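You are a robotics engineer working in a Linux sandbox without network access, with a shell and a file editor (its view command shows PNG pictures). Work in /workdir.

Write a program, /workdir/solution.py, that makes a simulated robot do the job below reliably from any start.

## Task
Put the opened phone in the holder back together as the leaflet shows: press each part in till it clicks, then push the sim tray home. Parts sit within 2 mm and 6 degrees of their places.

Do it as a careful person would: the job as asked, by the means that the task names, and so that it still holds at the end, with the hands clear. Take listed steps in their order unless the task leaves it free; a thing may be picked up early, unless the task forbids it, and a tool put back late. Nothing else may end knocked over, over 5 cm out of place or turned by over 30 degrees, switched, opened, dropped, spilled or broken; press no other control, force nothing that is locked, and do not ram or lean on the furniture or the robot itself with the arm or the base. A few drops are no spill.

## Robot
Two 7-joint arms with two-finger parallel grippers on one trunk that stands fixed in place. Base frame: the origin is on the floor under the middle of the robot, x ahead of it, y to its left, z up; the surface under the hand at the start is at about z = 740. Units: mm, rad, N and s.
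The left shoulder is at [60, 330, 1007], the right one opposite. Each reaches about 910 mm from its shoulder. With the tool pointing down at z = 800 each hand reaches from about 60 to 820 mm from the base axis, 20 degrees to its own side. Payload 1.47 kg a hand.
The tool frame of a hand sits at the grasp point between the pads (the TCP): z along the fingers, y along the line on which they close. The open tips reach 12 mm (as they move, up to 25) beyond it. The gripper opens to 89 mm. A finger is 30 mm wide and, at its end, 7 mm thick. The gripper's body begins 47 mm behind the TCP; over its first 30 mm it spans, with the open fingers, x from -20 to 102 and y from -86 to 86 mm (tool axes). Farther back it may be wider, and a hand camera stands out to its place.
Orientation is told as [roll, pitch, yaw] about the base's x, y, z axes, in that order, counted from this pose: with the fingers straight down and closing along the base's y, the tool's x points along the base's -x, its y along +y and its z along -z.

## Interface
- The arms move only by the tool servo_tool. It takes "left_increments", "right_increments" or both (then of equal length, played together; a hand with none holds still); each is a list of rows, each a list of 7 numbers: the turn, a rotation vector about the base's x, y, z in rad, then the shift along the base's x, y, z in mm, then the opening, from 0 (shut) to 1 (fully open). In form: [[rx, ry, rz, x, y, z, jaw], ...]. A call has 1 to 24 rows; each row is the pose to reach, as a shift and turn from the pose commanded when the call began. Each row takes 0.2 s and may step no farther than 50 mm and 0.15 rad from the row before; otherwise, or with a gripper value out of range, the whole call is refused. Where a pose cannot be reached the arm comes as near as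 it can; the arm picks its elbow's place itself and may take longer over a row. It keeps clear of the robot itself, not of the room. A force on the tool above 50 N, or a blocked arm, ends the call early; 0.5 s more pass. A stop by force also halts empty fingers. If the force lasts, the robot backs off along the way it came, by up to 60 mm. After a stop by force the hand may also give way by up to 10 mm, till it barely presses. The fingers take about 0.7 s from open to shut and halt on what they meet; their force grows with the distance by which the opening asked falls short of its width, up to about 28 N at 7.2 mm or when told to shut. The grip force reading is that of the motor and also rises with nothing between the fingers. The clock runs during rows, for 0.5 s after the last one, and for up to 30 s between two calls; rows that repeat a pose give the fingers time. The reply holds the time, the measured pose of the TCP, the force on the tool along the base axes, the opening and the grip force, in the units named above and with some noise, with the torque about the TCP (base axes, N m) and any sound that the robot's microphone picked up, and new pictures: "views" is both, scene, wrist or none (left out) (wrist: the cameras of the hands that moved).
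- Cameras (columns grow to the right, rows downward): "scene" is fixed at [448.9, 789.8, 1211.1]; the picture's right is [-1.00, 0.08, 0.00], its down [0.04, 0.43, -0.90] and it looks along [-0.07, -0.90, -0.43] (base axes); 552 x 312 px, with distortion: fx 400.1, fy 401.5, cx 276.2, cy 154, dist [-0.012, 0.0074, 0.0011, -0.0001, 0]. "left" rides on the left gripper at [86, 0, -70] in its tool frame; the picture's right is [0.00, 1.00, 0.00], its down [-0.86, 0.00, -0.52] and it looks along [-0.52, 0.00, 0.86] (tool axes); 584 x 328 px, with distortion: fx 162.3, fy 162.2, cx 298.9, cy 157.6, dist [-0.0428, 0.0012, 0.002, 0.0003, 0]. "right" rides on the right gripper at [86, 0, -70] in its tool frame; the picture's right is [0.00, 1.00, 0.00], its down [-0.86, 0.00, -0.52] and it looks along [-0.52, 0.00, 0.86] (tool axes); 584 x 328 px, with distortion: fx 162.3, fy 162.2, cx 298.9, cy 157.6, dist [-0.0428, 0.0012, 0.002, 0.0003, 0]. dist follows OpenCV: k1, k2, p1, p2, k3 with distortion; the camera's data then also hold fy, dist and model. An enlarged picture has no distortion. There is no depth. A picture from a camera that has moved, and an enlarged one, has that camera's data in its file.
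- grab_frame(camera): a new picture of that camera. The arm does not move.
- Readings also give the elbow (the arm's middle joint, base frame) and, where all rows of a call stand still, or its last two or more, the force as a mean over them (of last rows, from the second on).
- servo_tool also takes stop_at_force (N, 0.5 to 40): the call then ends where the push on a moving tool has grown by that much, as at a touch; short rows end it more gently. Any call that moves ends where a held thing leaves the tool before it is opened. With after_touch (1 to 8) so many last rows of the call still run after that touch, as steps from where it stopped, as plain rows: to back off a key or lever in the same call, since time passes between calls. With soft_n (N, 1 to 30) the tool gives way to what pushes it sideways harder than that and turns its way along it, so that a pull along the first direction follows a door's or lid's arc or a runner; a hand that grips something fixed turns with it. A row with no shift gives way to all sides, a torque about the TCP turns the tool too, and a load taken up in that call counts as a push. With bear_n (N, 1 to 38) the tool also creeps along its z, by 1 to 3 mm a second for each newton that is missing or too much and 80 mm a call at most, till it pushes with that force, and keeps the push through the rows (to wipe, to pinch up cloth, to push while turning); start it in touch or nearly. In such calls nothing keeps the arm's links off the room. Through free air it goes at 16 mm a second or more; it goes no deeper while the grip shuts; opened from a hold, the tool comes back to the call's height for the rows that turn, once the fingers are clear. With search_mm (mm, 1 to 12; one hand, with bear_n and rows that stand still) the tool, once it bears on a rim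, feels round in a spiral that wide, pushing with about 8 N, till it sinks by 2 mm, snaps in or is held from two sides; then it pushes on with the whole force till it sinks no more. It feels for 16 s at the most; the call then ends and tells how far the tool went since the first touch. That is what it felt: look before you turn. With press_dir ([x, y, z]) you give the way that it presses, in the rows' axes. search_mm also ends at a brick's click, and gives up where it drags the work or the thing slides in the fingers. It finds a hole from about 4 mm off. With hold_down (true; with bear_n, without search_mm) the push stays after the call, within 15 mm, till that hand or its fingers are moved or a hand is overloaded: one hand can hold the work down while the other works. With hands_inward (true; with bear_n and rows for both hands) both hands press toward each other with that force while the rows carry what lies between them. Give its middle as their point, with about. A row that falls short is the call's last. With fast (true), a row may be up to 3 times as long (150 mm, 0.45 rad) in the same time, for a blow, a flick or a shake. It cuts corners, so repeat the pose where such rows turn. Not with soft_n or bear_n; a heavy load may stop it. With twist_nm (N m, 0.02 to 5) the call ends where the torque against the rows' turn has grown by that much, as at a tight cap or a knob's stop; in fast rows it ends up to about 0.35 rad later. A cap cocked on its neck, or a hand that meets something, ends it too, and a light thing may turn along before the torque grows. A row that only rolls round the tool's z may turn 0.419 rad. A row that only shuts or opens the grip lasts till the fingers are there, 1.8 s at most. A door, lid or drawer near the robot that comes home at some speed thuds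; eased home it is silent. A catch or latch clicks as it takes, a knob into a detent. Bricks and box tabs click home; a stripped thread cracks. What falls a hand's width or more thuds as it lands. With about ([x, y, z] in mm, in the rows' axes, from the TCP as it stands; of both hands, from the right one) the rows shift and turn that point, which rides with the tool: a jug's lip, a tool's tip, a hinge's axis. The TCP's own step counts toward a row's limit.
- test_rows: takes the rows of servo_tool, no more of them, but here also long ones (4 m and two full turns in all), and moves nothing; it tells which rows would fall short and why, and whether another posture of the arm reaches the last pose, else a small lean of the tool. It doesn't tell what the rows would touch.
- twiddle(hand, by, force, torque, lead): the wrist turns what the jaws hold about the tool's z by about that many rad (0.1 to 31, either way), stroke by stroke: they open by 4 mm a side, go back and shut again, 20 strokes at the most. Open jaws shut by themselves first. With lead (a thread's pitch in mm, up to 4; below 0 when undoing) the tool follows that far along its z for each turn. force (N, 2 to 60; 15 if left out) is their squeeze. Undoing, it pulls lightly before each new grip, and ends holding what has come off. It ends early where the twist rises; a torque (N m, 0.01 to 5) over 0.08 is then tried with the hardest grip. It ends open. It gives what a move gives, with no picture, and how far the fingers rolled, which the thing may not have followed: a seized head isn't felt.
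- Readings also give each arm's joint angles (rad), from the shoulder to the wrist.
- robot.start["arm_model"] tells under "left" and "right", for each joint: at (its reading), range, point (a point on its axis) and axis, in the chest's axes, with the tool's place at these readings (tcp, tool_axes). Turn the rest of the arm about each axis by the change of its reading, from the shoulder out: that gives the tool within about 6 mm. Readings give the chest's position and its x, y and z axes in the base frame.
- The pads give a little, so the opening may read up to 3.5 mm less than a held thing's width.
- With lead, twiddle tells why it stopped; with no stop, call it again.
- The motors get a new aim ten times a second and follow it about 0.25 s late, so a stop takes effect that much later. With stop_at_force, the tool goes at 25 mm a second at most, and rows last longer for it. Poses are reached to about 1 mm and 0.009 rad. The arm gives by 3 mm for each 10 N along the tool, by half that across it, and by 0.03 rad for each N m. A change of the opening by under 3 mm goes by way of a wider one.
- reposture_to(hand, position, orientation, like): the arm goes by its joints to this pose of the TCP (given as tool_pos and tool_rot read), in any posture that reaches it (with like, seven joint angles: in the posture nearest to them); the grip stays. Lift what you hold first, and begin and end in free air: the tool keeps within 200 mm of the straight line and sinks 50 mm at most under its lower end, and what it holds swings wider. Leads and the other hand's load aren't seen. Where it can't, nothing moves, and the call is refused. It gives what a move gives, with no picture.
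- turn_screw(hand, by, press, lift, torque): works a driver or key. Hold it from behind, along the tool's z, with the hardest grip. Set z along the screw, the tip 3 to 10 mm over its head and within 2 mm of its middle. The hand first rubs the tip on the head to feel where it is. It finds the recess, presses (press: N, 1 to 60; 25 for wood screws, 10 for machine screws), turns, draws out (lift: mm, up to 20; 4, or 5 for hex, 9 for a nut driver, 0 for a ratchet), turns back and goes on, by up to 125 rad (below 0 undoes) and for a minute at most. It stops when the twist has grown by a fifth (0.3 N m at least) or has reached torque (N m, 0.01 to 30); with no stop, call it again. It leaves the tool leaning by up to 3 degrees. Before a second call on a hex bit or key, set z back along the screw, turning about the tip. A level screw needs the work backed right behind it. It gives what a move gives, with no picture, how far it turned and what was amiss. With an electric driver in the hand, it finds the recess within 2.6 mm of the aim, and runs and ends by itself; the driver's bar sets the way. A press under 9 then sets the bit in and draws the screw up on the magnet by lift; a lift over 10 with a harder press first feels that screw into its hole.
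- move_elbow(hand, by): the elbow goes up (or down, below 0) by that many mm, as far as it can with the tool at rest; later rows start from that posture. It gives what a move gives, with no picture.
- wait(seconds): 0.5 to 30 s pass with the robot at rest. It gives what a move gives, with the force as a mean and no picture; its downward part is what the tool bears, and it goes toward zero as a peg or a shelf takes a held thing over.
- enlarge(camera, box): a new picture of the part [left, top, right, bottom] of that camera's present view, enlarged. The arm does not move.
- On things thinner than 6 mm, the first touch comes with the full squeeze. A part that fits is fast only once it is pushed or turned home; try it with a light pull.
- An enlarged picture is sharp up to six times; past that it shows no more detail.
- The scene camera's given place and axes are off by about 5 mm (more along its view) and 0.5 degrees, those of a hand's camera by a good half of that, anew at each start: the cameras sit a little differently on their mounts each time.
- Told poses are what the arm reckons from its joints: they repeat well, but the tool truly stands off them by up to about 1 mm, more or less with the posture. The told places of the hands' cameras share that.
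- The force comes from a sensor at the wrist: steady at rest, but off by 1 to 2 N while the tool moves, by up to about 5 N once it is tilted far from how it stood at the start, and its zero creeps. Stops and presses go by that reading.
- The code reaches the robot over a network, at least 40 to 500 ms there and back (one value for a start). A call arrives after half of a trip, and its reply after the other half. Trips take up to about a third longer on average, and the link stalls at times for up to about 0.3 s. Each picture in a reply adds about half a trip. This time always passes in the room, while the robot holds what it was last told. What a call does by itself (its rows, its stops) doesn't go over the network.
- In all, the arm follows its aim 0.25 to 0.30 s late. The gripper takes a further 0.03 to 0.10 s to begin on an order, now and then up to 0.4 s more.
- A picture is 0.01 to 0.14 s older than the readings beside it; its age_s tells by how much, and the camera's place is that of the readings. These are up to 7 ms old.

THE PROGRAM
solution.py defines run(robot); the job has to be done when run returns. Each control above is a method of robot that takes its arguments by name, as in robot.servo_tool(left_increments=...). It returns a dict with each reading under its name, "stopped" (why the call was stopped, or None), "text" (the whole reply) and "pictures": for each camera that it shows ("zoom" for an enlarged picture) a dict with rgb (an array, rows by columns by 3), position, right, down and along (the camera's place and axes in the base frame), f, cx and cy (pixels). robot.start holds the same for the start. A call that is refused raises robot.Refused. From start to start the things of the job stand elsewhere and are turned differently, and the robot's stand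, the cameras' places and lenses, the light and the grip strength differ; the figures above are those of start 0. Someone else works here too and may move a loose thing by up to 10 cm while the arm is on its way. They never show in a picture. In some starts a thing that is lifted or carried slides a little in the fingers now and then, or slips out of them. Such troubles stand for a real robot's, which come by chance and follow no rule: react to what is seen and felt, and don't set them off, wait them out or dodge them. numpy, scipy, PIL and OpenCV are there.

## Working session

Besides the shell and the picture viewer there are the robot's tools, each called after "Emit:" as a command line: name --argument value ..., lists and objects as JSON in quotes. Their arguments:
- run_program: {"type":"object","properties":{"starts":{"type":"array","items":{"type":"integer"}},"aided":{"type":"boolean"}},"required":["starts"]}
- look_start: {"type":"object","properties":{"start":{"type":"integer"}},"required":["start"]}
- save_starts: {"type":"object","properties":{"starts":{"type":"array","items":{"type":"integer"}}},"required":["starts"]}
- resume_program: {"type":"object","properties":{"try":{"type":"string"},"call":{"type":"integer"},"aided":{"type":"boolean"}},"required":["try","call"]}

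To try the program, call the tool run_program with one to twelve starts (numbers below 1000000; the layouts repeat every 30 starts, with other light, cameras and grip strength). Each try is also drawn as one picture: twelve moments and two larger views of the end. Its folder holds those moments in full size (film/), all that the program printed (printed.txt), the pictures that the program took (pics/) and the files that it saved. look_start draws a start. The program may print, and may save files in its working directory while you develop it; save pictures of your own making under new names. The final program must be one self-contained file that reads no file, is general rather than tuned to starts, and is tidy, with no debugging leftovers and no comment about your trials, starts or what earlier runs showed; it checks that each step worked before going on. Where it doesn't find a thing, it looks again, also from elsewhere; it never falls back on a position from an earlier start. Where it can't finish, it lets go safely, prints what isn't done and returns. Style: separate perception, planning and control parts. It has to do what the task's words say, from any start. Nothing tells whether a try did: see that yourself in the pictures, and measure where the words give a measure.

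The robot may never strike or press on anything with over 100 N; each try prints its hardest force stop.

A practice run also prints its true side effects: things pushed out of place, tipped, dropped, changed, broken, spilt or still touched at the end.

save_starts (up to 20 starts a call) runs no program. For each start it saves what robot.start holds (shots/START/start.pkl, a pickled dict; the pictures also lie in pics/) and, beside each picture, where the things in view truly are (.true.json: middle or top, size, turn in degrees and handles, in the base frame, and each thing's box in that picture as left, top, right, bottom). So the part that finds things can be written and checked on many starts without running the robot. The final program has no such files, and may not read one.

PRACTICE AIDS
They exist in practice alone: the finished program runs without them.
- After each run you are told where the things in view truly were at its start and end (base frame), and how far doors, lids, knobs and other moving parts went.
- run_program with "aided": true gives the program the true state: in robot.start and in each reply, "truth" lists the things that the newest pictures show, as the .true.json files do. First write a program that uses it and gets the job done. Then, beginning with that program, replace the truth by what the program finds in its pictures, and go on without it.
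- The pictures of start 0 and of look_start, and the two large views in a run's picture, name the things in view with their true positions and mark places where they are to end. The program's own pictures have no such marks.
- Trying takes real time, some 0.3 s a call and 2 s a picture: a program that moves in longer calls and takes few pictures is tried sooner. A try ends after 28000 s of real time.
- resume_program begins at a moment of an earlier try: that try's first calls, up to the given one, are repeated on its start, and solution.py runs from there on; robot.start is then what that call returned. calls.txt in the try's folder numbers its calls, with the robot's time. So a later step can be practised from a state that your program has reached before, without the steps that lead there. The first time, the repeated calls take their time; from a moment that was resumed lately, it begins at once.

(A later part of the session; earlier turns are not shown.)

View /workdir/pics/s1.png

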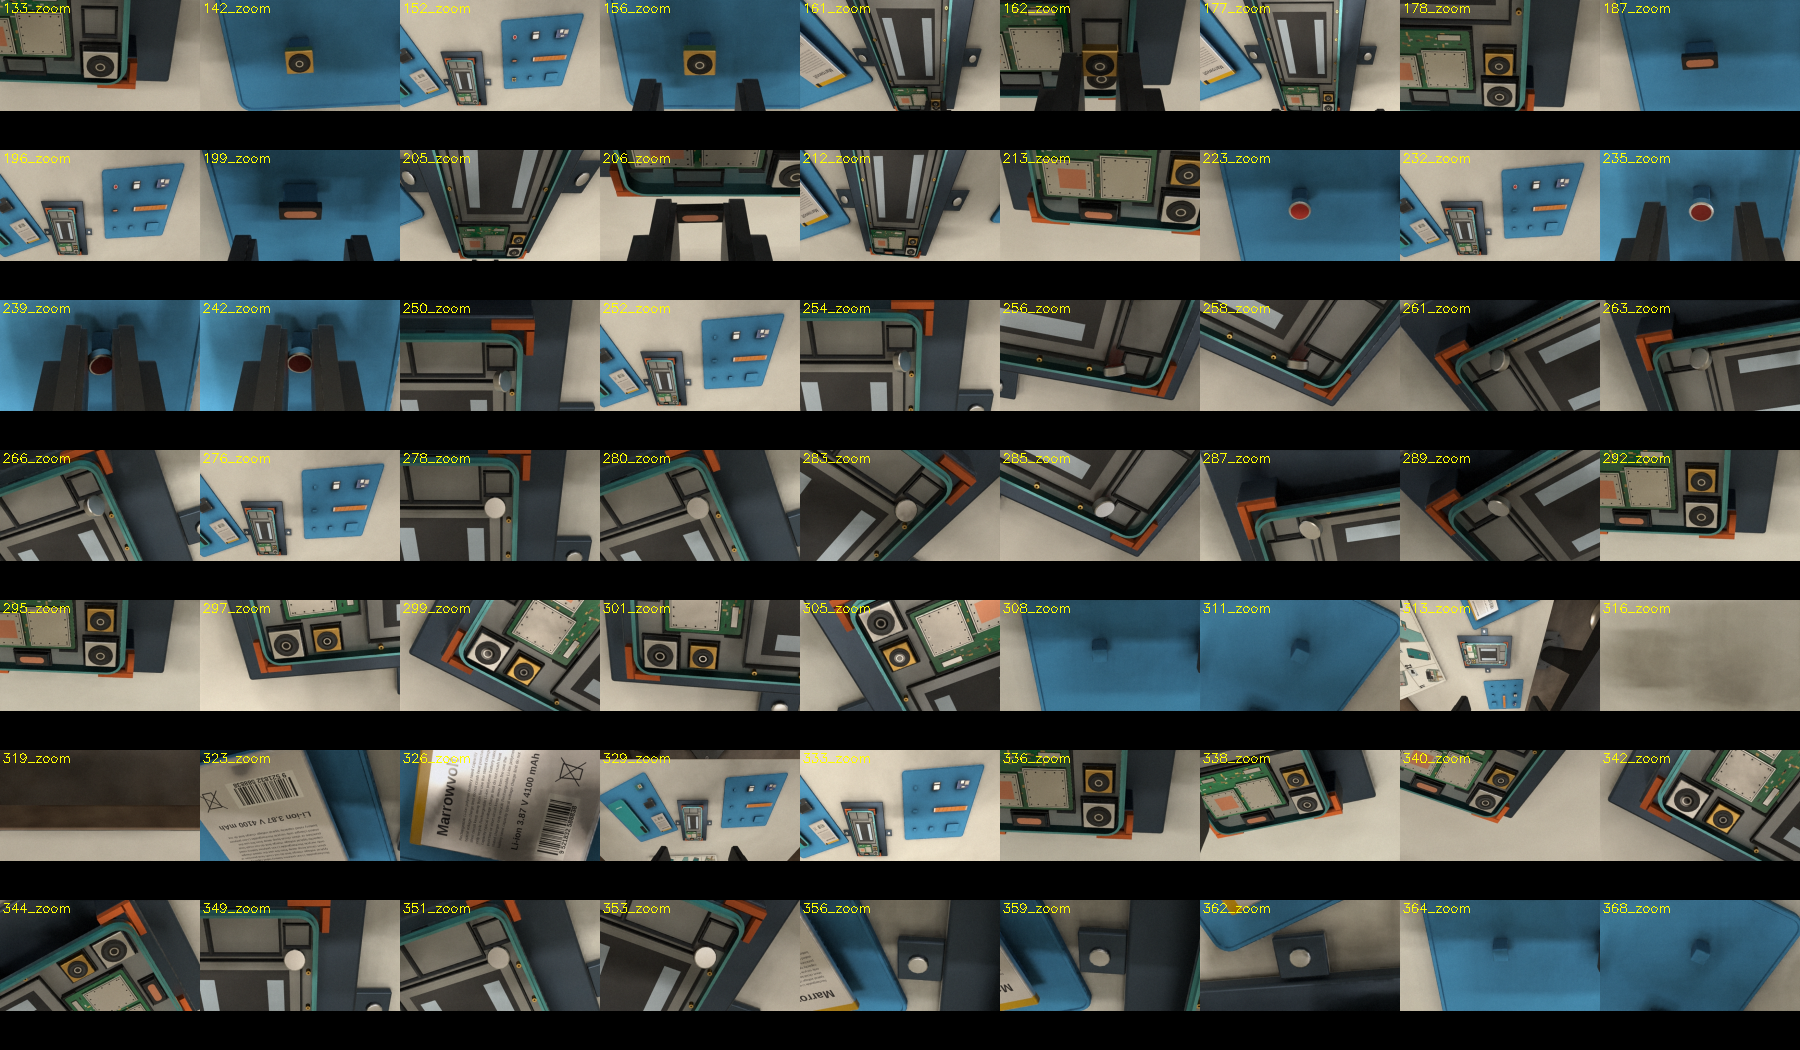

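View /workdir/pics/s2.png

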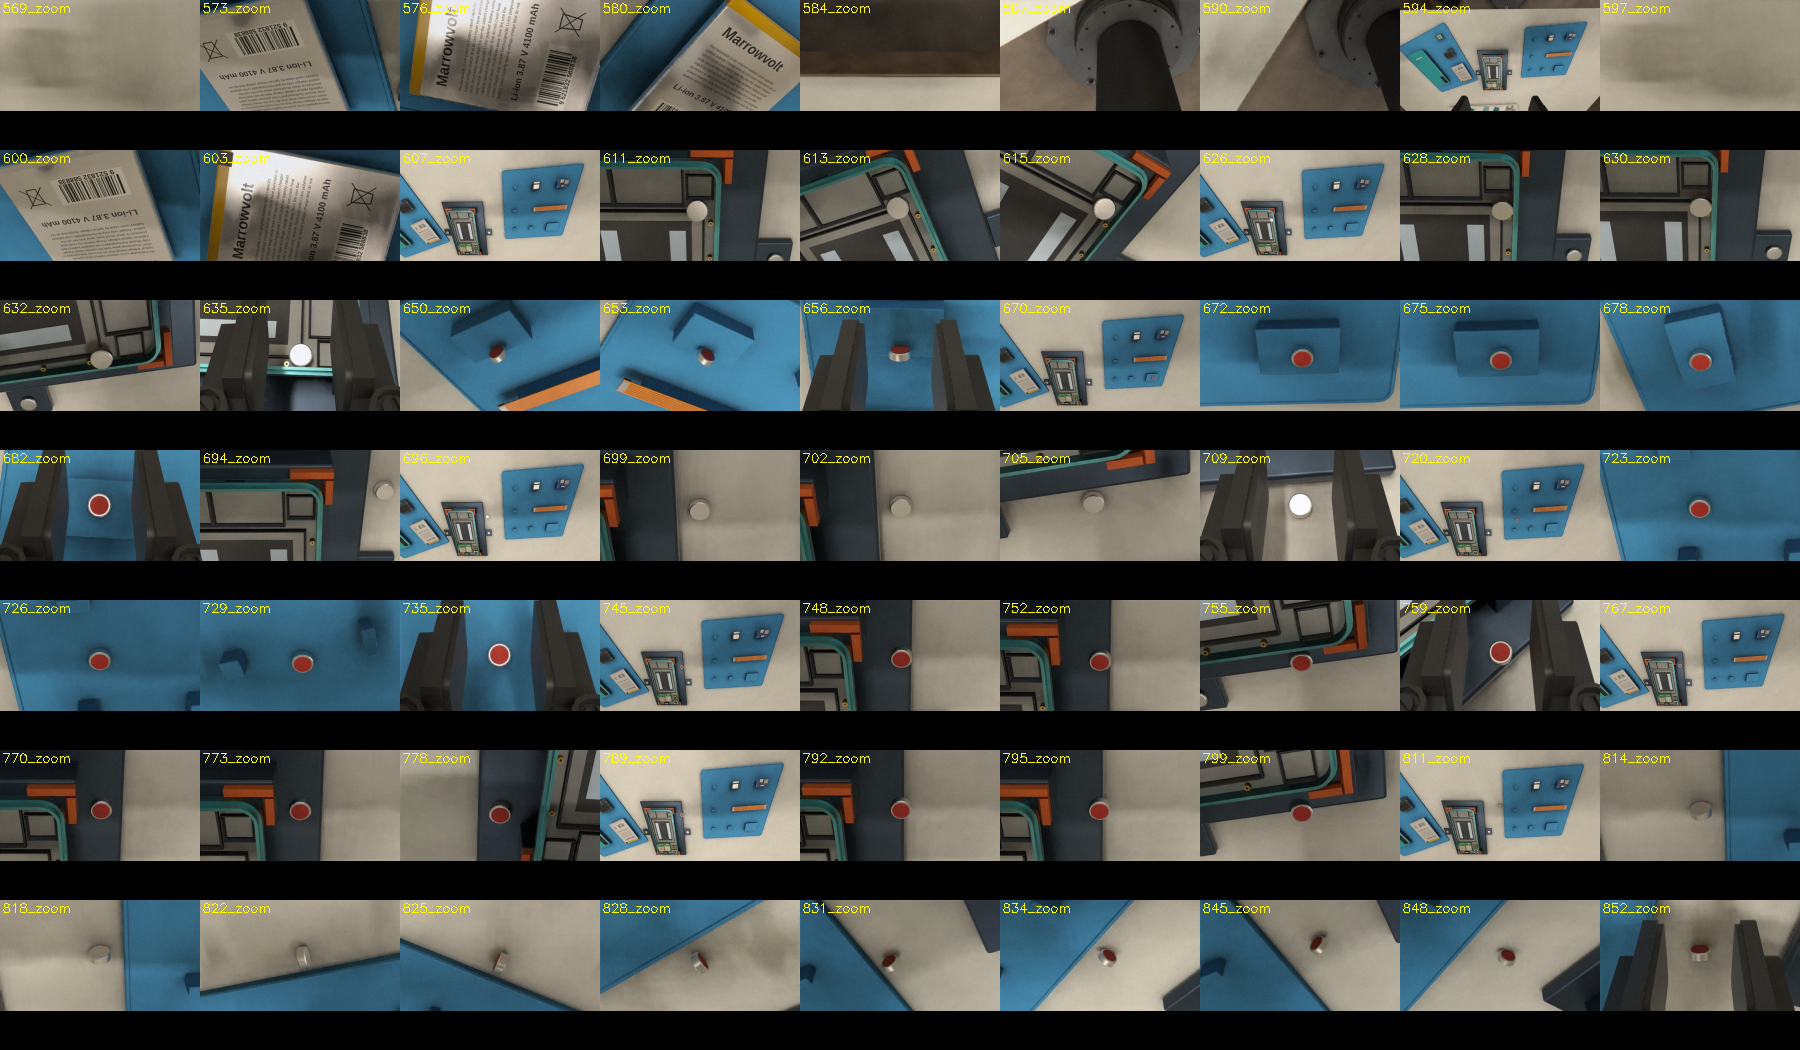

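```bash
cd /workdir && head -3 runs/072_start1051/calls.txt | cut -c1-250; for s in 1048 1049 1050 1051 1052 1053 1054 1055 1056 1057 1058 1059; do echo $s calls $(wc -l < runs/072_start$s/calls.txt) slips $(grep -ciE "left the|slip|leaves|lost" runs/072_start$s/calls.txt) : $(cat runs/072_start$s/printed.txt | cut -c1-100); done; cut -c1-200 runs/072_start1051/calls.txt | sed -n '222,235p'; grep -iE "left the|slip|leaves|lost|thud" runs/072_start1051/calls.txt | cut -c1-220; cmp solution.py runs/072_start1051/solution.py && echo identical
```

```text
1 2.6 s reposture_to
2 3.8 s servo_tool
3 6.6 s reposture_to
1048 calls 540 slips 0 : The phone is back together.
1049 calls 540 slips 0 : The phone is back together.
1050 calls 553 slips 0 : The phone is back together.
1051 calls 806 slips 0 : Stopped at the vibration motor: it does not come to lie as it should. Not done: vibration motor, cha
1052 calls 527 slips 0 : The phone is back together.
1053 calls 546 slips 0 : The phone is back together.
1054 calls 560 slips 0 : The phone is back together.
1055 calls 546 slips 0 : The phone is back together.
1056 calls 524 slips 0 : The phone is back together.
1057 calls 565 slips 0 : The phone is back together.
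1058 calls 546 slips 0 : The phone is back together.
1059 calls 525 slips 0 : The phone is back together.
222 397.3 s enlarge
223 402.5 s servo_tool
224 402.7 s enlarge
225 407.5 s servo_tool
226 412.2 s servo_tool
227 412.3 s enlarge
228 418.1 s servo_tool
229 421.9 s servo_tool
230 423.8 s servo_tool
231 425.6 s servo_tool
232 428.4 s servo_tool
233 429.7 s servo_tool
234 433.6 s servo_tool
235 437.3 s servo_tool
identical
```

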